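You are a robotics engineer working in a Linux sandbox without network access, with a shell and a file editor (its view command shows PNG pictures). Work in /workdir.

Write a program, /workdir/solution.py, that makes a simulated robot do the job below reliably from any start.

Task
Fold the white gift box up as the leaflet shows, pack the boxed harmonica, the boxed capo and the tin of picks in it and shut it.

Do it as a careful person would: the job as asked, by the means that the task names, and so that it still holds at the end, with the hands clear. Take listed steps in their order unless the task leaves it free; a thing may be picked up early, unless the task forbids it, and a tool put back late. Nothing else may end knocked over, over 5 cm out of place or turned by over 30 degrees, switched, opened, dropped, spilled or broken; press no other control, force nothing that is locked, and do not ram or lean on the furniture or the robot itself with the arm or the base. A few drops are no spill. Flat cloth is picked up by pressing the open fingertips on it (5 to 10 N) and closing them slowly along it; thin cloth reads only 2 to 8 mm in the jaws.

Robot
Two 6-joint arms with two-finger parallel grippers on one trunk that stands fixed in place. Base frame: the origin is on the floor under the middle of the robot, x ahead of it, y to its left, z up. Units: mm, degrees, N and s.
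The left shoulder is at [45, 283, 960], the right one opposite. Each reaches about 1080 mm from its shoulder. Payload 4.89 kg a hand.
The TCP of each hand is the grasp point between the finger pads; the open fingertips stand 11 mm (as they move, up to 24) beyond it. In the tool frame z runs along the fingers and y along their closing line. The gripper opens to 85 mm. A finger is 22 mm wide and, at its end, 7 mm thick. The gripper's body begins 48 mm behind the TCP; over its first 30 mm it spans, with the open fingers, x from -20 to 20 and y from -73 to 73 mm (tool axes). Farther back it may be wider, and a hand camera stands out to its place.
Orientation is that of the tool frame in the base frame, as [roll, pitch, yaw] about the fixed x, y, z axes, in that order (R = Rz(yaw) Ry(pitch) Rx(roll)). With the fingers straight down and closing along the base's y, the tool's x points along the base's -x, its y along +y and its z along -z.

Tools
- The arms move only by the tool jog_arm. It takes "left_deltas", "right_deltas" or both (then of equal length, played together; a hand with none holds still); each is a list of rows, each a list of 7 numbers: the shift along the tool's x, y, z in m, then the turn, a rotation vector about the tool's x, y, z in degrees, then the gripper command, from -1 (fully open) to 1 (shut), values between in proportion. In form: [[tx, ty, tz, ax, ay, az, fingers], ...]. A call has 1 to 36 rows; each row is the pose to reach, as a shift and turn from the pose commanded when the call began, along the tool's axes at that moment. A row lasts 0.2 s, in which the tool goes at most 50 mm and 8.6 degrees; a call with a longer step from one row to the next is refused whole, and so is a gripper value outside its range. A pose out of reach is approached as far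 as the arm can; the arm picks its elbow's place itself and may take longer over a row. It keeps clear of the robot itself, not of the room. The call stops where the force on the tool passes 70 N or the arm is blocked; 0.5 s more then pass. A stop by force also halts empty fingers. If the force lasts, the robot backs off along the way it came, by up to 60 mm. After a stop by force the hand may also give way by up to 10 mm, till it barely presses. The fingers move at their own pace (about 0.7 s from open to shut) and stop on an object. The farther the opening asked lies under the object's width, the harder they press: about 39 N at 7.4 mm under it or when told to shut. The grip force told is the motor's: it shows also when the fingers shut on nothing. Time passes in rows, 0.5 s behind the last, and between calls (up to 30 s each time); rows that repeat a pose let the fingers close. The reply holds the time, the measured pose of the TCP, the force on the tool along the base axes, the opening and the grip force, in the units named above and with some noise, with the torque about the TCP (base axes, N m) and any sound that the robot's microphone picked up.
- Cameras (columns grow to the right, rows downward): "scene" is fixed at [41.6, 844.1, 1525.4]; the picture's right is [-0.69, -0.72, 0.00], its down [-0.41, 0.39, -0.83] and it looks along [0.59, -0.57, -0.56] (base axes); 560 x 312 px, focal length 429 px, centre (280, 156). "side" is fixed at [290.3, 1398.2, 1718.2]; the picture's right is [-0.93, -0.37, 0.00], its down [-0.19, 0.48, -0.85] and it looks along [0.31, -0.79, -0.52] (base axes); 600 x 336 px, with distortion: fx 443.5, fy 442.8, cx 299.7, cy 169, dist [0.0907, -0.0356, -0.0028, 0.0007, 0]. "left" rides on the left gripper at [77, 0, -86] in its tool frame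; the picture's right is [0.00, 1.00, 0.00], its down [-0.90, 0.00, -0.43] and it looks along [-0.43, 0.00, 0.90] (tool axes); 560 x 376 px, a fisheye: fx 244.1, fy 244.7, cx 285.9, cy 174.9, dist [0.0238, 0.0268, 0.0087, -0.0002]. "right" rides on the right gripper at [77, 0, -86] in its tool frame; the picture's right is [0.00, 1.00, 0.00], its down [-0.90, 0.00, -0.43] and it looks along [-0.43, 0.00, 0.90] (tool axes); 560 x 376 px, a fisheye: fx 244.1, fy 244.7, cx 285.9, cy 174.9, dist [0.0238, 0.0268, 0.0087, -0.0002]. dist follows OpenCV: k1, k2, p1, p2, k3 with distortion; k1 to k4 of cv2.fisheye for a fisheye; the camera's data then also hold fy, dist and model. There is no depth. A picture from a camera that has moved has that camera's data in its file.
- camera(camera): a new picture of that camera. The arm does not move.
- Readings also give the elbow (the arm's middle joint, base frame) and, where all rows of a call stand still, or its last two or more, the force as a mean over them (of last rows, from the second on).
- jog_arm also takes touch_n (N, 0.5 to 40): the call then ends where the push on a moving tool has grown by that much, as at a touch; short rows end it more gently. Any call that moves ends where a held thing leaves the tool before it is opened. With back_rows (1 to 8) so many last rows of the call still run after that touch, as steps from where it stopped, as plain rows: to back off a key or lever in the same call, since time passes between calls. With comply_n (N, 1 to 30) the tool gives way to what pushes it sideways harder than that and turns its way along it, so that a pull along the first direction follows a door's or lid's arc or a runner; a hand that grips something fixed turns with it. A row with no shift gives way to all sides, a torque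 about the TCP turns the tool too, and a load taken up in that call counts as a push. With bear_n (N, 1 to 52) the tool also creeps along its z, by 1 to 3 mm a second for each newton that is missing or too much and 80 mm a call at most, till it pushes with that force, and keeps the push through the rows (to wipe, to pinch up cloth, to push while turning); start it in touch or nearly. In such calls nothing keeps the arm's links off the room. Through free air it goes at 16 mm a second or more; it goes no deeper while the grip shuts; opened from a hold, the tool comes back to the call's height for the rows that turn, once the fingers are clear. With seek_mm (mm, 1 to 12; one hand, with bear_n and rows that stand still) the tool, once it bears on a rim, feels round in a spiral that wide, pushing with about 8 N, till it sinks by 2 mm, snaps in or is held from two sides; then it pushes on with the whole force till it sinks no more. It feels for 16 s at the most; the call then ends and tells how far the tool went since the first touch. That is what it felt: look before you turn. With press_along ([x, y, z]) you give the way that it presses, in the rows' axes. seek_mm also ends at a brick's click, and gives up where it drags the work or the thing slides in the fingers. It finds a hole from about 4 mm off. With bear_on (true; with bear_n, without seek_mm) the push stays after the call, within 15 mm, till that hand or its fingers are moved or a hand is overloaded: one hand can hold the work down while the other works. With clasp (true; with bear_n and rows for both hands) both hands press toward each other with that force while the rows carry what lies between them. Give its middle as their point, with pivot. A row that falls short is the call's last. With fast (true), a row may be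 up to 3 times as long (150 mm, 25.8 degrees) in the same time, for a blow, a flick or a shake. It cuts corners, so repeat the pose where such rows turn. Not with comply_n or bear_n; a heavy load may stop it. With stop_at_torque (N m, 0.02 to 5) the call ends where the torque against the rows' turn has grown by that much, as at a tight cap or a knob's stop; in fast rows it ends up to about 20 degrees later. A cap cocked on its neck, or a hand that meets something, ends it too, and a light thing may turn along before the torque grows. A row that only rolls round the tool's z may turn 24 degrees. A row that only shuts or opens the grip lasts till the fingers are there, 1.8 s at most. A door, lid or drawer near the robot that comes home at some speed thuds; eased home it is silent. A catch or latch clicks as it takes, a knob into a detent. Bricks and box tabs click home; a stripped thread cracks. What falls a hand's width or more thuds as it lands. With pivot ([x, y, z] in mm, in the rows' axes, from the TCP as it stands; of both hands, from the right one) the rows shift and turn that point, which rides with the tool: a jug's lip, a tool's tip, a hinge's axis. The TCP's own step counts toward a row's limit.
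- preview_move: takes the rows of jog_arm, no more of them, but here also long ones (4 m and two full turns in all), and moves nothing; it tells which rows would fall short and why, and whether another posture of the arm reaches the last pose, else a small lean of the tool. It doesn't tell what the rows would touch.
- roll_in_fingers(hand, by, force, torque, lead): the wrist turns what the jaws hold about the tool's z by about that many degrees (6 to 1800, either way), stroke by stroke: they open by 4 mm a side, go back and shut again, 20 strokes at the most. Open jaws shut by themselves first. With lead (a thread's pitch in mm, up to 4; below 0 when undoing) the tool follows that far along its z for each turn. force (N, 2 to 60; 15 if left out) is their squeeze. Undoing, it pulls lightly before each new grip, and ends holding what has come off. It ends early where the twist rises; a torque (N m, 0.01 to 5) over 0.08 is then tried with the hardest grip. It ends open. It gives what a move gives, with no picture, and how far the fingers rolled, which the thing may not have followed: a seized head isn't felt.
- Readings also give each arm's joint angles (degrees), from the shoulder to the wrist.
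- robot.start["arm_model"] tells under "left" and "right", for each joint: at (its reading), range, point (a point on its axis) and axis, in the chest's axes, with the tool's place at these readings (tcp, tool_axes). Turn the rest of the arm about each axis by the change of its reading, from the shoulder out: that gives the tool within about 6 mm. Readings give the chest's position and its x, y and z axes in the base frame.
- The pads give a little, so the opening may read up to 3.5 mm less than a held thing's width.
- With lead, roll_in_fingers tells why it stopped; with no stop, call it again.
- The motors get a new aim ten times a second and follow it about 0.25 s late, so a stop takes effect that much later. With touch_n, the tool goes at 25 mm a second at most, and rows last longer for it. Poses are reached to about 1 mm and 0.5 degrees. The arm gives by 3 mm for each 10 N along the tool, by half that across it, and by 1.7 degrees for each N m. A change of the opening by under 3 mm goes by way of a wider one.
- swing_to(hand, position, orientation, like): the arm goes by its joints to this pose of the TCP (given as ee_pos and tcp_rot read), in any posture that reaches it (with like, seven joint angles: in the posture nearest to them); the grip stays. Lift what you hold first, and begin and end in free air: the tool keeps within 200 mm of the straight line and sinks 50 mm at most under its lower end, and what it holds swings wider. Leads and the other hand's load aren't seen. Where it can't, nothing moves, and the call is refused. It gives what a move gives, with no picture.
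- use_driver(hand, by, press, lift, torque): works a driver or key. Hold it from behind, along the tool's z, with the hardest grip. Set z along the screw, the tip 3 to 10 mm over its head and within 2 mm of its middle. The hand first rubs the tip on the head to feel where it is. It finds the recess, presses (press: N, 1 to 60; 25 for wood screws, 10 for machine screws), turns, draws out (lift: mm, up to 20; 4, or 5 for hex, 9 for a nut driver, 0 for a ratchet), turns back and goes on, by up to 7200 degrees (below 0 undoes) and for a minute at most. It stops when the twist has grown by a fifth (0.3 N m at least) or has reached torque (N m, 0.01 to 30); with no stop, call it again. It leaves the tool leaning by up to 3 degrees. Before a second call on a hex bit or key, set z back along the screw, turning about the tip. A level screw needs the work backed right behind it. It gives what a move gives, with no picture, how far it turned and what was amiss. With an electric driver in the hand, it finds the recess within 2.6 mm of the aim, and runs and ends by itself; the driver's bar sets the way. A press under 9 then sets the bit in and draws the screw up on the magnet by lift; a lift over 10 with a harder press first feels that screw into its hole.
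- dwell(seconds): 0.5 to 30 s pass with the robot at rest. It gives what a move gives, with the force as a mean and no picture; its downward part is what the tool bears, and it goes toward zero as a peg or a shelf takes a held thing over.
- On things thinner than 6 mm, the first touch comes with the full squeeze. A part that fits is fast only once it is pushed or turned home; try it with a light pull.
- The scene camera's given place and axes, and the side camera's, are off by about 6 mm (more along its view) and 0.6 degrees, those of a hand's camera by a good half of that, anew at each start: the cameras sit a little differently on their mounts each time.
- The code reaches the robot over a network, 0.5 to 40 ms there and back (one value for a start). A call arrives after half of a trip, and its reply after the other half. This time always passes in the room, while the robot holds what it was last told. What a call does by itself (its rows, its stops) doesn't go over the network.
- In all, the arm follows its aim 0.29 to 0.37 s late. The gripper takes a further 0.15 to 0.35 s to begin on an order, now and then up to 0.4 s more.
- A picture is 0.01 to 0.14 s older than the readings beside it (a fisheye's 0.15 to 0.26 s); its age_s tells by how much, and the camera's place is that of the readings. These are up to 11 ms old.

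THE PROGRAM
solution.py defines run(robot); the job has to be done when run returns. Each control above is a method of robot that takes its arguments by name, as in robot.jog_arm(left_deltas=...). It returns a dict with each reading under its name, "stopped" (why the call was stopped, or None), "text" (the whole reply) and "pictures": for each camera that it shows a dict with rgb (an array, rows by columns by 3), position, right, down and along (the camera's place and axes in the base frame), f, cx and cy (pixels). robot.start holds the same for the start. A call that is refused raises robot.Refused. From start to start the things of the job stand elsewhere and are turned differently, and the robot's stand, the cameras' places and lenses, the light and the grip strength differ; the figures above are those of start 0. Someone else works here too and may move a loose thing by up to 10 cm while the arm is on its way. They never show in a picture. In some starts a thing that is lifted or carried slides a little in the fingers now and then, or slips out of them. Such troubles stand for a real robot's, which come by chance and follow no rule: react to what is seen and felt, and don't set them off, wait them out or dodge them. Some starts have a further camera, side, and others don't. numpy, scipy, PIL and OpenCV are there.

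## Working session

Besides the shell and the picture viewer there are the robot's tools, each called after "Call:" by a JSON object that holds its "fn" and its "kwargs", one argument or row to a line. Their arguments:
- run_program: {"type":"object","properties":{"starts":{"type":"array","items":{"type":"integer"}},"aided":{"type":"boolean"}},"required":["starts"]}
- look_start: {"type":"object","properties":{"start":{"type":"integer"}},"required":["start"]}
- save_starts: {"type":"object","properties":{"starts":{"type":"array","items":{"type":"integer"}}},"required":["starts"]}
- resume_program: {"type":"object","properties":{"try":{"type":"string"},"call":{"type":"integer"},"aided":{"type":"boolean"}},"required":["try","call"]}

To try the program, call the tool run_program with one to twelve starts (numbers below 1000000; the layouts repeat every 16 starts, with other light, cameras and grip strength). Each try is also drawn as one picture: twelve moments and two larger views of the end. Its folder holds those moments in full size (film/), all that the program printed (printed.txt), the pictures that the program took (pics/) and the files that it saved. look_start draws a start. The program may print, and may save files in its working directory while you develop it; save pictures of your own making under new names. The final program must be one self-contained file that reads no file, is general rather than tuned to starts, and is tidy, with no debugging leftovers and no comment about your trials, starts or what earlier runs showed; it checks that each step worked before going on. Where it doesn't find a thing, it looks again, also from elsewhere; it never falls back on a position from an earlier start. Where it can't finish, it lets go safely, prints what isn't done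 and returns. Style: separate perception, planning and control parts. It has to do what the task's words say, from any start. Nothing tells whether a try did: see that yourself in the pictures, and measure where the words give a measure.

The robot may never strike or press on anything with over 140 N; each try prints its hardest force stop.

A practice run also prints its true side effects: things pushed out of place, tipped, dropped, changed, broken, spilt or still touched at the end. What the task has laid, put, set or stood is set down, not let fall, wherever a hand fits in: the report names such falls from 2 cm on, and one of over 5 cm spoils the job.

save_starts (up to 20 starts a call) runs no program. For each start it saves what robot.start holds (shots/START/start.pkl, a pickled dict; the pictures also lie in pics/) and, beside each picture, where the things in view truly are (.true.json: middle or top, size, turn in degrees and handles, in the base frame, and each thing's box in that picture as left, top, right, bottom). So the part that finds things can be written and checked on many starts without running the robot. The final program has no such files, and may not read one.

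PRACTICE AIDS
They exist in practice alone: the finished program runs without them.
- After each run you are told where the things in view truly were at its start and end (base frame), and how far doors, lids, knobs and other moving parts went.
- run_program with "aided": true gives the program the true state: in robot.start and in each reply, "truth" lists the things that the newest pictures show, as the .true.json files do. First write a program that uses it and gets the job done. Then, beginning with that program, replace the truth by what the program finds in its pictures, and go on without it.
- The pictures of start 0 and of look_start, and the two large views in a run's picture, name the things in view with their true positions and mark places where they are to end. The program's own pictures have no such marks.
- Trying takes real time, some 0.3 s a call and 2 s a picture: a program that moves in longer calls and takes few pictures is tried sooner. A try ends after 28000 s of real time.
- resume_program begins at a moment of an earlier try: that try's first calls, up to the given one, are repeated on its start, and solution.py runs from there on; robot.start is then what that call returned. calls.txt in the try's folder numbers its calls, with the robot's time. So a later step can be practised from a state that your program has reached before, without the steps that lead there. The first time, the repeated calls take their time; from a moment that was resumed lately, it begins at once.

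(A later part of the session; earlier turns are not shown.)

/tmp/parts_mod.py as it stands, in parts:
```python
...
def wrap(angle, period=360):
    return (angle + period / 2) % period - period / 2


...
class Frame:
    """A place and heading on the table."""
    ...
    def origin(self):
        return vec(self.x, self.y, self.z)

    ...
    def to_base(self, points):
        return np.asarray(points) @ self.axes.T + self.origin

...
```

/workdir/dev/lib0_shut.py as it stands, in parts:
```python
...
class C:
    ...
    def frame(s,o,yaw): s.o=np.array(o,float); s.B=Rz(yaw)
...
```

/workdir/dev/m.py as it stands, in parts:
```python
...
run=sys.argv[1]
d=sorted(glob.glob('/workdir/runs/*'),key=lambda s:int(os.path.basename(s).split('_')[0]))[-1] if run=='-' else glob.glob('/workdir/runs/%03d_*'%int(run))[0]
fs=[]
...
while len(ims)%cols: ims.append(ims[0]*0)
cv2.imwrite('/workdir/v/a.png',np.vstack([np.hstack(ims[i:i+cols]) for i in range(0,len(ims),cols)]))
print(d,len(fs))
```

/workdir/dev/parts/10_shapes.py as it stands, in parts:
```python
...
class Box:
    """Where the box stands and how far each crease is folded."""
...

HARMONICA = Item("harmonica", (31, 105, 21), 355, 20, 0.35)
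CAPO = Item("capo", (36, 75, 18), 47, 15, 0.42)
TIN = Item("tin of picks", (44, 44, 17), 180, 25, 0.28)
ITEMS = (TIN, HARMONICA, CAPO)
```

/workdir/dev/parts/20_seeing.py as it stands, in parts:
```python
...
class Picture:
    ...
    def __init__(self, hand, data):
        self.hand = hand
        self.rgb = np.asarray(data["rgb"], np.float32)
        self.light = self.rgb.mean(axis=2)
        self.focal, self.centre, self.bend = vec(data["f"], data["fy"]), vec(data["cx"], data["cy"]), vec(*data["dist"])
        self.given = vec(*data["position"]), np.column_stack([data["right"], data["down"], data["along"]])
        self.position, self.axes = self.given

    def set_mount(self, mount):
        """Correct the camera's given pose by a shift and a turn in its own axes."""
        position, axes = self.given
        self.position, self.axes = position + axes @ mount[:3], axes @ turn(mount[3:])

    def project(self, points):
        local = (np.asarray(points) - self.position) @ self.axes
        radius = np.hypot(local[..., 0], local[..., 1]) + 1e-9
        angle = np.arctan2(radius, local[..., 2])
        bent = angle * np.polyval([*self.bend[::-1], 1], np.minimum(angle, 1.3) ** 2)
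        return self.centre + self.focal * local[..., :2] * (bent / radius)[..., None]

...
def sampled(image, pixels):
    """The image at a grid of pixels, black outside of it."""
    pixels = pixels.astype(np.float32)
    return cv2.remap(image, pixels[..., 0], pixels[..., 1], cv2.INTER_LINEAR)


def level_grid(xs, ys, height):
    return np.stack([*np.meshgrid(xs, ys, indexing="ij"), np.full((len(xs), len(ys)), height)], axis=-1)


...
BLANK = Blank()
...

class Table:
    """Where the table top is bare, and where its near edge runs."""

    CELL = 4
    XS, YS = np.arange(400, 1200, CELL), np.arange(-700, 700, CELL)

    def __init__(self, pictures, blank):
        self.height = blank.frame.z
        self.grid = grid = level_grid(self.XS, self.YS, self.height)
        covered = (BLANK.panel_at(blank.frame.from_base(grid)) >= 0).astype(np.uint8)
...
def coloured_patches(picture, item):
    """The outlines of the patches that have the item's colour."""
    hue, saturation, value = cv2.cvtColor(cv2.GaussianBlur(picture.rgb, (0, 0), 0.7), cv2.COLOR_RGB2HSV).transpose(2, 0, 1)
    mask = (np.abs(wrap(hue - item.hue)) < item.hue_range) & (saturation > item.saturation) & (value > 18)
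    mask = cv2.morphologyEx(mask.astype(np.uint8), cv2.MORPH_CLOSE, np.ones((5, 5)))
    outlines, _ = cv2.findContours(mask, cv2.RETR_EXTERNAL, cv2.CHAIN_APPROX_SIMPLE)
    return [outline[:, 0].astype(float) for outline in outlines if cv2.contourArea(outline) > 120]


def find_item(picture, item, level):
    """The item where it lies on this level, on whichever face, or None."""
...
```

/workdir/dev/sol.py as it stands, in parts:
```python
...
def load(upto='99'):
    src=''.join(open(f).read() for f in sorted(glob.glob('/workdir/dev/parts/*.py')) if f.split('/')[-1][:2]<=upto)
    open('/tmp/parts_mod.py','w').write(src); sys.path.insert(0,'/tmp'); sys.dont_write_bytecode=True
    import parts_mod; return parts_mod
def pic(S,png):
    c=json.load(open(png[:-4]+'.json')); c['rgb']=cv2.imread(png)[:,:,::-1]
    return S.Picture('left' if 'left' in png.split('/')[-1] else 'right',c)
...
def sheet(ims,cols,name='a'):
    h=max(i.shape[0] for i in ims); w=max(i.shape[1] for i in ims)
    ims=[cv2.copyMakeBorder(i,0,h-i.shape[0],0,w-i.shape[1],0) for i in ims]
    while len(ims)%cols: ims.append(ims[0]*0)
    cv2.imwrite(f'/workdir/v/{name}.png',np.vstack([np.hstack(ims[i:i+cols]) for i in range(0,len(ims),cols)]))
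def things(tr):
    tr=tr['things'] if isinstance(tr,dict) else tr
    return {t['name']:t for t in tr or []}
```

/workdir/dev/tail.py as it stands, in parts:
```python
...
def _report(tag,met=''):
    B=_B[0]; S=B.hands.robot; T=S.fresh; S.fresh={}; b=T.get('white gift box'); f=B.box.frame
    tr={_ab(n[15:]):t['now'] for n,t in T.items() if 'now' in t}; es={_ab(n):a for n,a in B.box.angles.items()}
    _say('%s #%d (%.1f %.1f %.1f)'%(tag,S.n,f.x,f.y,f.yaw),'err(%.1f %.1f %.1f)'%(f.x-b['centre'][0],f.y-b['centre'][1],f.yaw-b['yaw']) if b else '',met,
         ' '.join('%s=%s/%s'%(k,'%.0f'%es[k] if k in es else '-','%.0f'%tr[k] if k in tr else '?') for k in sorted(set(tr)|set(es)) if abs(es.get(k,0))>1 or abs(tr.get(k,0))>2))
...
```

```bash
cd /workdir && cut -c1-190 runs/040_start0/log.txt | head -60; cut -c1-200 runs/040_start3/log.txt
```

```text
== 0 finding the things
  #1 1.9 l [ 759.9  258.9 1088.5] F[ 0.3 -0.5 -0.6] w85 | r [ 762.  -260.2 1089. ] F[-0.5  0.4  0.2] w85
  #4 5.9 l [785.6 123.8 949.3] F[ 1.1 -0.3 -0.7] w85 | r [ 786.2 -234.9  949.8] F[ 0.5 -0.9 -0.4] w85
  #7 9.0 l [837.7 164.1 950. ] F[-0.2  0.9  0.2] w85 | r [ 835.8 -277.4  948.6] F[ 0.   0.4 -0.3] w85
  #10 12.2 l [786.1 234.1 949.4] F[-0.1 -0.6 -0.1] w85 | r [ 785.8 -345.8  949.3] F[-0.1 -0.6  0.7] w85
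  #13 17.0 r [-174.1 -150.9  209.8] F[0.2 0.9 0.5] w85
  #14 19.9 l [  1.4 190.9  21.9] F[ 0.2 -0.3  0.8] w0 | r [  0.2 -39.1  24. ] F[-1.3  0.3  0.9] w0
  #15 21.9 l [ -0.3 190.5   4.1] F[-0.1 -1.1  1.3] w0 stopped in row 6 (left hand): the force on the tool changed by as much as was asked; the commanded pose now li
  #16 23.8 r [  0.4 -39.    4.2] F[-0.2  0.7  0.4] w0 stopped in row 6 (right hand): the force on the tool changed by as much as was asked; the commanded pose now l
  #17 28.2 l [  0.4 203.2 180.3] F[-0.9 -0.1  0.6] w85 | r [ -1.7 -56.3 181.3] F[0.2 0.1 0.4] w85
RISE #19 (833.7 -119.9 37.1) err(0.7 0.1 0.1) [506] 
== 1 placing the blank
  #20 33.5 l [  2.2 191.1  21. ] F[ 0.   0.5 -0.3] w0 | r [ -1.  -42.1  22.6] F[1.3 0.4 0.3] w0
  #21 35.4 l [  1.9 184.    3.3] F[-0.5  5.   8.8] w0 | r [  0.2 -36.6   3.3] F[-0.  -3.5  8.6] w0
  #22 40.1 l [ 91.1 228.5   3.3] F[-3.3  0.8  7.7] w0 | r [-39.   52.7   3.5] F[ 1.  -4.1  8.5] w0
  #23 43.6 l [ -1.5 205.2 180.3] F[ 0.5 -0.1  0.9] w85 | r [  0.3 -58.1 178.1] F[-0.3  0.  -0.1] w85
RISE #25 (798.2 -83.4 16.8) err(0.2 -0.4 -0.2) [58, 451] 
  #26 48.3 l [ -4.6 191.1  20.7] F[0.2 0.4 0.6] w0 | r [ -2.3 -41.6  23.7] F[-1.   0.5  0.1] w0
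  #27 50.2 l [  2.5 183.4   3.2] F[-2.7  3.4  8. ] w0 | r [ -1.1 -35.8   3.5] F[-0.4 -1.6  6. ] w0
  #28 52.9 l [ 35.1 201.    3.4] F[-3.2  0.2  6.7] w0 | r [-31.   -8.    3.2] F[ 2.5 -3.   8.1] w0
  #29 56.4 l [  5.6 205.2 181.8] F[-0.3  0.1 -0.2] w85 | r [ -0.1 -57.8 179.8] F[-0.7 -0.5  0.7] w85
RISE #31 (784.4 -70.4 7.6) err(0.4 -0.4 -0.4) [444] 
  #32 60.5 l [ -0.  189.7  23.2] F[ 1.  -0.4 -0.4] w0 | r [ -0.3 -41.9  22.1] F[-0.4 -0.1  0.4] w0
  #33 62.4 l [ -0.5 184.2   3.3] F[-1.1  3.3  7. ] w0 | r [  1.  -36.3   3.2] F[-2.  -4.   9.7] w0
  #34 65.4 l [  7.9 188.5   3.4] F[-4.3 -1.2  8.5] w0 | r [-16.  -29.    2.9] F[ 3.6 -1.6  8.1] w0
  #35 69.0 l [ -1.1 203.3 181.2] F[ 0.2 -0.7  0.3] w85 | r [ -1.3 -57.3 179.2] F[ 0.  -1.  -0.7] w85
RISE #37 (780.5 -67.1 4.9) err(0.5 -0.1 -0.1) [500] 
  #38 73.1 l [ -1.1 191.9  22.3] F[-0.1 -0.4  0.2] w0 | r [  0.2 -39.   20.8] F[-0.1 -0.3  0.2] w0
  #39 75.0 l [ -0.8 185.8   3.2] F[-3.8  4.4 10.1] w0 | r [  0.2 -35.1   3.4] F[-2.2 -3.1  8.2] w0
  #40 77.7 l [  3.7 186.3   3.1] F[-4.7  0.   9.5] w0 | r [-12.  -32.2   3.2] F[ 3.7 -2.   8.3] w0
  #41 81.2 l [ -1.7 202.6 180.7] F[0.3 0.  0.3] w85 | r [  1.  -57.1 178.9] F[0.  0.  0.9] w85
RISE #43 (779.0 -66.6 3.7) err(0.0 -0.6 -0.3) [472] 
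  #44 85.3 l [  2.2 190.2  23.1] F[-0.3 -0.5 -0.4] w0 | r [  0.9 -40.4  25.8] F[ 0.3 -1.   0.7] w0
  #45 87.2 l [  0.8 184.7   3.2] F[-3.2  3.6  8.6] w0 | r [  0.6 -35.2   3.3] F[-0.4 -1.6  5.9] w0
  #46 89.9 l [  1.3 184.    3.2] F[-4.4 -0.1 10.3] w0 | r [ -9.9 -32.7   3.3] F[ 4.1 -1.   7. ] w0
  #47 93.5 l [ -0.7 203.6 180. ] F[-0.8  0.3  0.2] w85 | r [ -1.7 -56.4 179.3] F[0.2 0.8 0.6] w85
RISE #49 (778.9 -66.6 3.6) err(-0.1 -0.6 -0.4) [493] 
  #50 97.6 l [ -1.2 186.9  24.8] F[-0.  -0.7  0.6] w0 | r [ -1.8 -41.4  22.2] F[ 0.4 -0.7  0.5] w0
  #51 99.5 l [ -0.4 186.3   3. ] F[-3.3  1.1 11. ] w0 | r [ -0.6 -35.9   3.3] F[-3.  -3.6  9. ] w0
  #52 102.2 l [  2.4 187.3   3.1] F[-5.8 -0.5 12.4] w0 | r [-10.5 -33.3   3.2] F[ 4.1 -1.9  8.9] w0
  #53 105.7 l [  0.2 204.3 176.8] F[ 0.2  0.8 -0.1] w85 | r [  1.5 -56.3 179.3] F[-0.1  0.4  0.2] w85
RISE #55 (777.7 -65.7 2.6) err(0.7 -0.7 -0.4) [493] 
  #56 109.8 l [  0.9 193.7  19.1] F[-0.1 -0.7  0.2] w0 | r [ -1.5 -38.7  23.8] F[ 0.1 -0.2 -0.6] w0
  #57 111.8 l [  0.7 185.1   3.4] F[-0.3  2.5  5.5] w0 | r [ -0.8 -35.7   3.2] F[-3.4 -3.1  9.8] w0
  #58 114.5 l [ -0.1 184.8   3.5] F[0.1 1.1 5.5] w0 | r [ -7.2 -34.7   3.3] F[ 3.8 -2.3  8.4] w0
  #59 118.0 l [  0.4 204.1 180.1] F[0.5 0.7 0. ] w85 | r [ -0.8 -55.2 180.2] F[ 0.   0.2 -0.3] w85
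RISE #61 (775.4 -65.6 2.0) err(0.4 -0.6 0.0) [508] 
  #62 122.1 l [  0.7 188.2  26. ] F[0.3 0.5 0.9] w0 | r [ -0.6 -42.3  23.5] F[-0.9  0.1  0.7] w0
  #63 124.0 l [ -0.7 185.9   3.2] F[-3.3  3.6 11.3] w0 | r [  1.1 -36.5   3.3] F[-1.4 -4.   7.6] w0
  #64 126.7 l [ -0.6 185.8   3.2] F[-3.3  0.7 11.9] w0 | r [ -4.2 -35.    3.4] F[ 4.2 -0.1  6.8] w0
  #65 130.2 l [ -1.2 205.5 177.8] F[ 0.3 -0.6  0.3] w85 | r [  0.4 -57.  179.6] F[-0.1 -0.2  0.3] w85
RISE #67 (775.7 -65.6 2.2) err(0.7 -0.6 0.2) [505] 
Traceback (most recent call last):
  File "solution.py", line 1560, in run
    _say('== %d %s'%(i,name)); step(B); done.append('%d:%.0fs'%(i,S.t))
                               ~~~~^^^
  File "solution.py", line 1048, in position_blank
    raise Unfinished("the blank does not follow the fingers")
<run_path>.Unfinished: the blank does not follow the fingers

== 0 finding the things
  #1 1.6 l [ 758.7  259.5 1089.3] F[-0.3  0.3  0.2] w85 | r [ 759.8 -259.3 1088.9] F[-0.5  0.7  0.1] w85
  #4 5.5 l [749.9 154.5 949.3] F[ 0.4 -0.9  0.4] w85 | r [ 749.3 -206.5  950.9] F[ 0.2  0.3 -0.2] w85
  #7 8.6 l [800.5 194.  949.6] F[ 0.  -0.3  0.2] w85 | r [ 800.7 -245.4  950. ] F[ 0.2  0.5 -0.2] w85
  #10 11.7 l [750.1 263.5 950.1] F[ 0.3 -0.7  0.1] w85 | r [ 749.8 -315.4  950.4] F[ 0.3  0.2 -0.1] w85
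  #13 16.3 l [  0.5 189.9  22.6] F[-0.6 -0.2  0.6] w0 | r [  1.6 -41.7  23.5] F[ 0.3  0.1 -0.1] w0
  #14 18.1 l [  0.2 189.9   5.2] F[0.  0.1 1. ] w0 stopped in row 6 (left hand): the force on the tool changed by as much as was asked; the commanded pose now li
  #15 20.0 r [  2.5 -41.4   5.3] F[0.7 0.1 1.1] w0 stopped in row 6 (right hand): the force on the tool changed by as much as was asked; the commanded pose now l
  #16 24.3 l [  0.3 204.6 180.2] F[ 0.4 -0.  -0.1] w85 | r [ -0.5 -56.8 179.9] F[ 0.1 -0.3  0.3] w85
RISE #18 (755.0 -101.7 1.7) err(-0.0 0.3 -0.3) [502] 
== 1 placing the blank
  #19 28.0 l [-52.6 361.2 110.8] F[-0.5  0.6 -0.5] w85
ITEM #20 tin of picks None true [([680.0, 300.0, 748.0], 13.0, 0)]
  #21 31.3 l [ 13.9 521.9 199.7] F[ 0.2 -0.1  0. ] w85
ITEM #22 tin of picks None true [([680.0, 300.0, 748.0], 13.0, 0)]
  #23 34.9 r [  2.7  81.9 199. ] F[0.2 0.3 0.2] w85
ITEM #24 tin of picks None true [([680.0, 300.0, 748.0], 13.0, 0)]
  #25 36.8 l [-56.8 464.6 200.6] F[-0.5 -0.5 -0.2] w85
ITEM #26 tin of picks None true [([680.0, 300.0, 748.0], 13.0, 0)]
  #27 38.9 l [ 90.9 427.5 200.3] F[ 0.7 -0.1  0.3] w85
ITEM #28 tin of picks None true [([680.0, 300.0, 748.0], 13.0, 0)]
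  #29 41.4 l [ 16.7 621.8 199.9] F[-0.2  0.4 -0.2] w85
ITEM #30 tin of picks None true [([680.0, 300.0, 748.0], 13.0, 0)]
  #31 44.9 r [ -13.2 -319.5  200.7] F[-0.2 -0.4 -0.2] w85
ITEM #32 tin of picks None true [([680.0, 300.0, 748.0], 13.0, 0)]
  #33 46.7 r [ -74.4 -256.   198.4] F[-0.2  0.5  0.1] w85
ITEM #34 tin of picks None true [([680.0, 300.0, 748.0], 13.0, 0)]
  #35 48.8 r [  76.8 -228.2  202. ] F[0.6 0.2 0.4] w85
ITEM #36 tin of picks None true [([680.0, 300.0, 748.0], 13.0, 0)]
  #37 51.3 r [ -11.5 -422.4  195.8] F[-0.4 -0.7  0.1] w85
ITEM #38 tin of picks None true [([680.0, 300.0, 748.0], 13.0, 0)]
Traceback (most recent call last):
  File "solution.py", line 1560, in run
    _say('== %d %s'%(i,name)); step(B); done.append('%d:%.0fs'%(i,S.t))
                               ~~~~^^^
  File "solution.py", line 1039, in position_blank
    move_aside(bench, item, goal)
    ~~~~~~~~~~^^^^^^^^^^^^^^^^^^^
  File "solution.py", line 1374, in move_aside
    hand, grip, (tip, axes) = pick_up(bench, item)
                              ~~~~~~~^^^^^^^^^^^^^
  File "solution.py", line 1338, in pick_up
    hand, grip = close_in(bench, item)
                 ~~~~~~~~^^^^^^^^^^^^^
  File "solution.py", line 1321, in close_in
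    bench.places[item] = search(bench, item)
                         ~~~~~~^^^^^^^^^^^^^
  File "solution.py", line 1306, in search
    raise Unfinished(f"the {item.name} is not to be seen")
<run_path>.Unfinished: the tin of picks is not to be seen
```

```bash
cd /workdir && ls runs/040_start3/pics | head -40 | tr '\n' ' '; cat > /tmp/mm.py <<'E'
import sys,glob,cv2,numpy as np,os
# mm.py RUNDIRPREFIX cols scale n1 n2 ...
d=glob.glob('/workdir/runs/'+sys.argv[1])[0]; cols=int(sys.argv[2]); sc=float(sys.argv[3]); ims=[]
for n in sys.argv[4:]:
    for f in sorted(glob.glob(f'{d}/{n}.png' if '/' in n else f'{d}/pics/{n}*.png')):
        im=cv2.resize(cv2.imread(f),None,fx=sc,fy=sc,interpolation=cv2.INTER_CUBIC if sc>1 else cv2.INTER_AREA); cv2.putText(im,os.path.basename(f)[:-4],(3,14),0,0.5,(0,255,0),1); ims.append(im)
h=max(i.shape[0] for i in ims); w=max(i.shape[1] for i in ims)
ims=[cv2.copyMakeBorder(i,0,h-i.shape[0],0,w-i.shape[1],0) for i in ims]
while len(ims)%cols: ims.append(ims[0]*0)
cv2.imwrite('/workdir/v/a.png',np.vstack([np.hstack(ims[i:i+cols]) for i in range(0,len(ims),cols)]))
E
cp /tmp/mm.py dev/mm.py; python3 - <<'E'
import pickle
T=pickle.load(open('/workdir/runs/040_start3/truths.pkl','rb')); print([(n,c) for n,c,_ in T])
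E
```

```text
000_left.json 000_left.png 000_right.json 000_right.png 000_scene.json 000_scene.png 000_side.json 000_side.png 002_left.json 002_left.png 003_right.json 003_right.png 006_left.json 006_left.png 007_right.json 007_right.png 009_left.json 009_left.png 010_right.json 010_right.png 013_left.json 013_left.png 014_right.json 014_right.png 021_left.json 021_left.png 022_right.json 022_right.png 024_left.json 024_left.png 027_left.json 027_left.png 029_right.json 029_right.png 032_left.json 032_left.png 034_left.json 034_left.png 036_left.json 036_left.png [(2, 'left'), (3, 'right'), (5, 'left'), (6, 'right'), (8, 'left'), (9, 'right'), (11, 'left'), (12, 'right'), (17, 'left'), (18, 'right'), (20, 'left'), (22, 'left'), (24, 'right'), (26, 'left'), (28, 'left'), (30, 'left'), (32, 'right'), (34, 'right'), (36, 'right'), (38, 'right')]
```

```bash
cd /workdir && python3 dev/mm.py 040_start3 2 1 024 027 002 032; head -30 runs/040_start3/calls.txt | cut -c1-100
```

```text
1 1.6 s jog_arm
2 1.7 s camera
3 1.7 s camera
4 5.5 s jog_arm
5 5.5 s camera
6 5.6 s camera
7 8.6 s jog_arm
8 8.6 s camera
9 8.7 s camera
10 11.7 s jog_arm
11 11.7 s camera
12 11.8 s camera
13 16.3 s jog_arm
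14 18.1 s jog_arm
15 20.0 s jog_arm
16 24.3 s jog_arm
17 24.4 s camera
18 24.4 s camera
19 28.0 s jog_arm
20 28.0 s camera
21 31.3 s jog_arm
22 31.3 s camera
23 34.9 s jog_arm
24 35.0 s camera
25 36.8 s jog_arm
26 36.8 s camera
27 38.9 s jog_arm
28 38.9 s camera
29 41.4 s jog_arm
30 41.4 s camera
```

View /workdir/v/a.png

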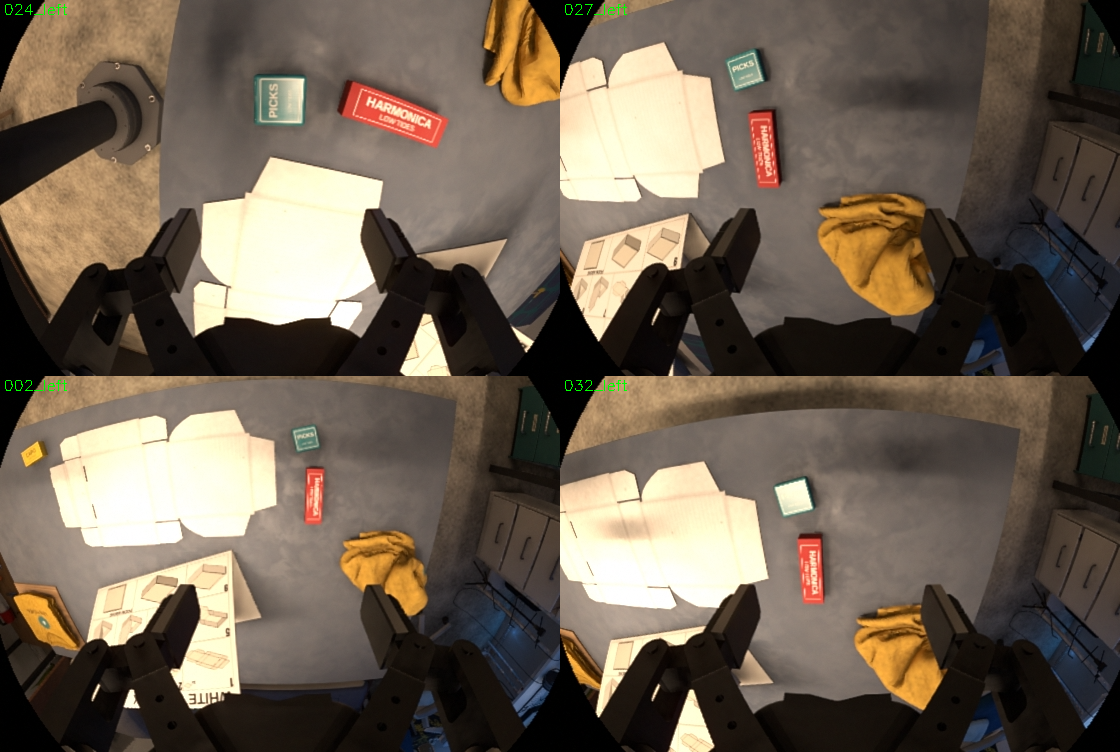

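```bash
cd /workdir && cat > /tmp/t5.py <<'E'
import sys; sys.path.insert(0,'/workdir/dev')
from sol import *
S=load()
n,st=pickle.load(open('/workdir/runs/040_start3/state1.pkl','rb')); print(st['frame'],st['mounts'],st['places'])
for f in ('024_left','027_left','002_left','032_left'):
    p=pic(S,f'/workdir/runs/040_start3/pics/{f}.png'); p.set_mount(st['mounts']['left'])
    print(f,[ (len(o),o.mean(0).round()) for o in S.coloured_patches(p,S.TIN)],S.find_item(p,S.TIN,740),S.find_item(p,S.HARMONICA,740))
E
python3 /tmp/t5.py
```

```text
(np.float64(754.9917198327304), np.float64(-101.74391443153328), np.float64(740.0160782010331), np.float64(1.665080514365774)) {'left': array([ 2.93933232,  1.72080963,  0.34571081, -0.30810931,  0.47660833,
       -0.07542885]), 'right': array([-2.10308034, -1.98299782, -3.38702705, -0.44705585,  0.2062019 ,
        0.04211716])} {'tin of picks': ((np.float64(678.9775263597005), np.float64(301.7660928822252), np.float64(740.0160782010331), np.float64(14.349825933555024)), (np.int64(44), np.int64(44), 17)), 'harmonica': ((np.float64(785.1440713409625), np.float64(317.98602776357853), np.float64(740.0160782010331), np.float64(89.45627071029384)), (np.int64(31), np.int64(105), 21)), 'capo': ((np.float64(642.7793446890026), np.float64(-340.4563396639782), np.float64(740.0160782010331), np.float64(12.251524264196533)), (np.int64(36), np.int64(75), 18))}
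024_left [] None Sighting(frame=Frame(x=np.float64(785.2655998989197), y=np.float64(318.9607720323832), z=740, yaw=np.float64(-89.81796987805211)), size=(np.int64(31), np.int64(105), 21), misfit=np.float64(0.660037564261539))
027_left [(78, array([189.,  60.]))] None Sighting(frame=Frame(x=np.float64(785.3372431310949), y=np.float64(317.2431091903762), z=740, yaw=np.float64(-89.90585706012308)), size=(np.int64(31), np.int64(105), 21), misfit=np.float64(0.6852018894083038))
002_left [] None Sighting(frame=Frame(x=np.float64(784.8261755009345), y=np.float64(318.09462213644713), z=740, yaw=np.float64(88.62072241127095)), size=(np.int64(31), np.int64(105), 21), misfit=np.float64(1.6792990091492404))
032_left [] None Sighting(frame=Frame(x=np.float64(785.4278519149539), y=np.float64(317.670642679567), z=740, yaw=np.float64(-89.84475470380582)), size=(np.int64(31), np.int64(105), 21), misfit=np.float64(0.7362751026917359))
```

```bash
cd /workdir && cat > /tmp/t6.py <<'E'
import sys; sys.path.insert(0,'/workdir/dev')
from sol import *
S=load()
import glob
rows=[]
for d in sorted(glob.glob('/workdir/shots/*'),key=lambda s:int(s.split('/')[-1])):
  for h in ('left',):
    f=glob.glob(d+f'/pics/*{h}.png')
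    if not f: continue
    p=pic(S,f[0]); T=json.load(open(f[0][:-4]+'.true.json')); T=things(T)
    if 'tin of picks' not in T: continue
    t=T['tin of picks']; c=np.array(t['centre']); u=p.project(c).round().astype(int)
    if not(30<u[0]<530 and 30<u[1]<346): continue
    rows.append(cv2.resize(p.rgb[u[1]-30:u[1]+30,u[0]-30:u[0]+30,::-1].astype(np.uint8),None,fx=2,fy=2))
    hsv=cv2.cvtColor(p.rgb,cv2.COLOR_RGB2HSV)
    q=p.project(S.Frame(c[0],c[1],757,t['yaw']).to_base(S.level_grid(np.linspace(-20,20,9),np.linspace(-20,20,9),0).reshape(-1,3)))
    v=hsv[q[:,1].round().astype(int),q[:,0].round().astype(int)]; o=hsv[u[1]-30:u[1]+30,u[0]-30:u[0]+30].reshape(-1,3)
    print(d[-2:],'tin',np.median(v,0).round(2),'table',np.median(o,0).round(2),bool(S.find_item(p,S.TIN,740)))
for f,u in (('024_left',(280,100)),('027_left',(186,69)),('002_left',(305,62)),('032_left',(235,120))):
    p=pic(S,f'/workdir/runs/040_start3/pics/{f}.png'); hsv=cv2.cvtColor(p.rgb,cv2.COLOR_RGB2HSV)
    rows.append(cv2.resize(p.rgb[u[1]-30:u[1]+30,u[0]-30:u[0]+30,::-1].astype(np.uint8),None,fx=2,fy=2))
    print(f,[tuple(x) for x in p.rgb[u[1],u[0]-30:u[0]+31:3].astype(int).tolist()])
sheet(rows,7)
E
python3 /tmp/t6.py
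```

```text
/0 tin [180.     0.22  75.  ] table [2.1429e+02 1.1000e-01 1.2200e+02] False
/1 tin [185.45   0.34 111.  ] table [2.15e+02 1.40e-01 8.60e+01] True
/2 tin [173.33   0.35 130.  ] table [1.8e+02 7.0e-02 9.7e+01] False
/3 tin [8.75e+01 1.50e-01 1.63e+02] table [ 27.5    0.18 119.  ] False
/4 tin [183.53   0.36 123.  ] table [2.1e+02 1.4e-01 1.0e+02] True
/5 tin [192.45   0.36 112.  ] table [2.1882e+02 2.0000e-01 9.4000e+01] True
/6 tin [178.67   0.23 153.  ] table [2.28e+02 5.00e-02 1.13e+02] False
/7 tin [188.75   0.28 159.  ] table [2.28e+02 1.20e-01 1.13e+02] True
/8 tin [185.14   0.28 118.  ] table [2.52e+02 8.00e-02 8.80e+01] True
/9 tin [185.17   0.37 122.  ] table [2.4e+02 9.0e-02 1.1e+02] False
10 tin [180.     0.35  87.  ] table [2.4e+02 5.0e-02 7.5e+01] True
11 tin [183.27   0.3  156.  ] table [2.2286e+02 8.0000e-02 1.1400e+02] True
12 tin [181.07   0.24 118.  ] table [2.2286e+02 6.0000e-02 1.0000e+02] True
13 tin [175.16   0.3  131.  ] table [1.95e+02 5.00e-02 1.09e+02] True
14 tin [173.33   0.28 125.  ] table [1.8e+02 2.0e-02 9.2e+01] False
15 tin [1.5857e+02 6.0000e-02 2.2200e+02] table [2.28e+02 6.00e-02 1.06e+02] False
024_left [(90, 79, 70), (75, 78, 67), (84, 115, 102), (121, 133, 114), (94, 116, 100), (93, 123, 108), (107, 124, 105), (178, 175, 149), (162, 160, 136), (161, 161, 136), (146, 159, 138), (161, 171, 149), (184, 188, 162), (212, 208, 178), (204, 204, 177), (211, 211, 182), (238, 225, 191), (236, 231, 200), (65, 94, 83), (112, 102, 92), (110, 98, 87)]
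027_left [(110, 100, 92), (112, 101, 93), (110, 99, 91), (102, 94, 86), (104, 127, 109), (120, 143, 118), (227, 223, 191), (172, 180, 152), (181, 190, 164), (135, 157, 134), (122, 152, 133), (125, 156, 137), (129, 159, 140), (134, 160, 139), (189, 198, 174), (41, 72, 67), (26, 29, 29), (59, 52, 47), (75, 66, 59), (101, 90, 81), (107, 96, 87)]
002_left [(130, 114, 102), (126, 113, 102), (117, 105, 95), (116, 105, 94), (111, 99, 88), (101, 91, 82), (81, 99, 84), (136, 148, 124), (143, 158, 135), (132, 153, 131), (118, 141, 122), (91, 126, 108), (90, 126, 110), (88, 123, 107), (112, 127, 112), (75, 69, 62), (86, 77, 70), (93, 83, 75), (105, 92, 84), (105, 93, 84), (106, 95, 86)]
032_left [(126, 114, 104), (125, 112, 101), (126, 113, 102), (114, 108, 97), (156, 172, 147), (248, 243, 207), (255, 252, 213), (253, 250, 211), (254, 252, 214), (254, 251, 216), (255, 255, 221), (254, 255, 220), (255, 254, 223), (255, 254, 224), (255, 255, 225), (53, 78, 70), (52, 50, 46), (83, 72, 64), (103, 91, 83), (115, 103, 93), (125, 112, 102)]
```

View /workdir/v/a.png

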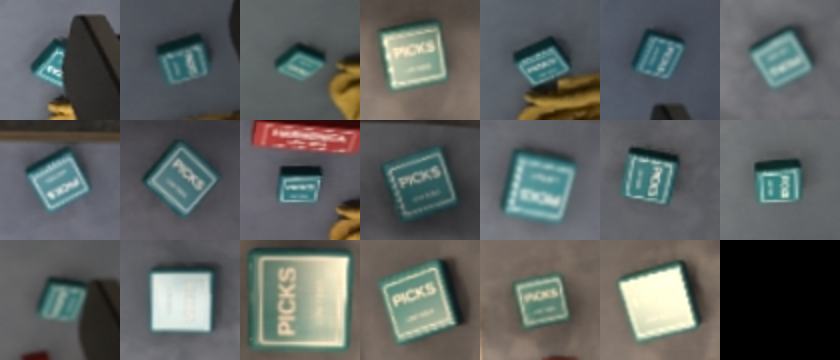

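```bash
cd /workdir && python3 - <<'E'
import re
p='dev/parts/20_seeing.py'; s=open(p).read()
s=s.replace('''        self.position, self.axes = self.given

    def set_mount''','''        self.position, self.axes = self.given
        self.cast = np.ones(3, np.float32)

    def set_mount''')
s=s.replace('''class Table:
    """Where the table top''','''def colour_cast(pictures, blank):
    """The tint that a camera gives to the grey table around the blank."""
    points = blank.frame.to_base((BLANK.point + 25 * BLANK.outward)[BLANK.is_cut])
    colours = np.concatenate([sampled(picture.rgb, picture.project(points[None]))[0] for picture in pictures])
    colours = colours[colours.mean(axis=1) > 50]
    return np.median(colours / colours.mean(axis=1, keepdims=True), axis=0) if len(colours) else np.ones(3, np.float32)


class Table:
    """Where the table top''')
s=s.replace('''    hue, saturation, value = cv2.cvtColor(cv2.GaussianBlur(picture.rgb, (0, 0), 0.7), cv2.COLOR_RGB2HSV).transpose(2, 0, 1)
    mask = (np.abs(wrap(hue - item.hue)) < item.hue_range) & (saturation > item.saturation) & (value > 18)
''','''    colours = cv2.GaussianBlur(picture.rgb / picture.cast, (0, 0), 0.7)
    hue, saturation, value = cv2.cvtColor(colours, cv2.COLOR_RGB2HSV).transpose(2, 0, 1)
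    mask = (np.abs(wrap(hue - item.hue)) < item.hue_range) & (saturation * value > item.saturation * (value + 15))
''')
open(p,'w').write(s)
p='dev/parts/10_shapes.py'; s=open(p).read()
s=s.replace('355, 20, 0.35)','357, 20, 0.3)').replace('47, 15, 0.42)','45, 15, 0.38)').replace('180, 25, 0.28)','172, 30, 0.12)')
open(p,'w').write(s)
E
cat > /tmp/t7.py <<'E'
import sys; sys.path.insert(0,'/workdir/dev')
from sol import *
S=load()
import glob,collections
N={'tin of picks':'tin of picks','harmonica':'boxed harmonica','capo':'boxed capo'}
bad=[]; stat=collections.defaultdict(list)
for s in range(16):
    T={}
    for f in glob.glob(f'/workdir/shots/{s}/pics/*.true.json'): T.update(things(json.load(open(f))))
    b=T['white gift box']; blank=S.Box(S.Frame(*b['centre'][:2],740,b['yaw']))
    fs=[f for f in glob.glob(f'/workdir/shots/{s}/pics/*.png')+glob.glob(f'/workdir/runs/039_start{s}/pics/*.png')+glob.glob(f'/workdir/runs/040_start{s}/pics/*.png') if ('left' in f.split('/')[-1] or 'right' in f.split('/')[-1]) and not('runs' in f and '000_' in f)]
    P=[(f,pic(S,f)) for f in sorted(fs)]
    for h in S.HANDS:
        Q=[p for f,p in P if p.hand==h][:5]; c=S.colour_cast(Q,blank)
        for f,p in P:
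            if p.hand==h: p.cast=c
    for f,p in P:
        for it in S.ITEMS:
            if N[it.name] not in T: continue
            t=T[N[it.name]]; c=np.array(t['centre']); u=p.project(c); d=np.linalg.norm(c-p.position)
            vis=60<u[0]<500 and 30<u[1]<195 and d<480
            r=S.find_item(p,it,740); e=np.linalg.norm(r.frame.origin[:2]-c[:2]) if r else None
            if vis: stat[it.name].append((e if r else np.nan,r.misfit if r else np.nan))
            if (vis and not r) or (r and e>9):
                uu=(p.project(r.frame.origin) if r else u).round().astype(int); im=cv2.copyMakeBorder(p.rgb[:,:,::-1].astype(np.uint8),50,50,50,50,0)
                for o in S.coloured_patches(p,it): cv2.polylines(im,[o.astype(np.int32)+50],True,(255,0,255),1)
                im=cv2.resize(im[uu[1]:uu[1]+100,uu[0]:uu[0]+100],None,fx=1.5,fy=1.5); cv2.putText(im,'%d %s %s'%(s,it.name[:3],'%.0f'%e if r else '-'),(2,12),0,.45,(0,255,0)); bad.append(im)
for k,v in stat.items():
    v=np.array(v); print(k,len(v),'miss',np.isnan(v[:,0]).sum(),'err',np.nanpercentile(v[:,0],[50,90,100]).round(1),'fit',np.nanpercentile(v[:,1],[50,90,100]).round(1))
print(len(bad)); sheet(bad[:48],8)
E
python3 /tmp/t7.py
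```

```text
harmonica 36 miss 1 err [ 4.6  7.7 10.3] fit [0.7 1.2 1.6]
capo 40 miss 0 err [4.  6.5 6.7] fit [1.1 1.8 1.9]
tin of picks 32 miss 0 err [4.  7.5 9.9] fit [1.  1.6 1.7]
29
```

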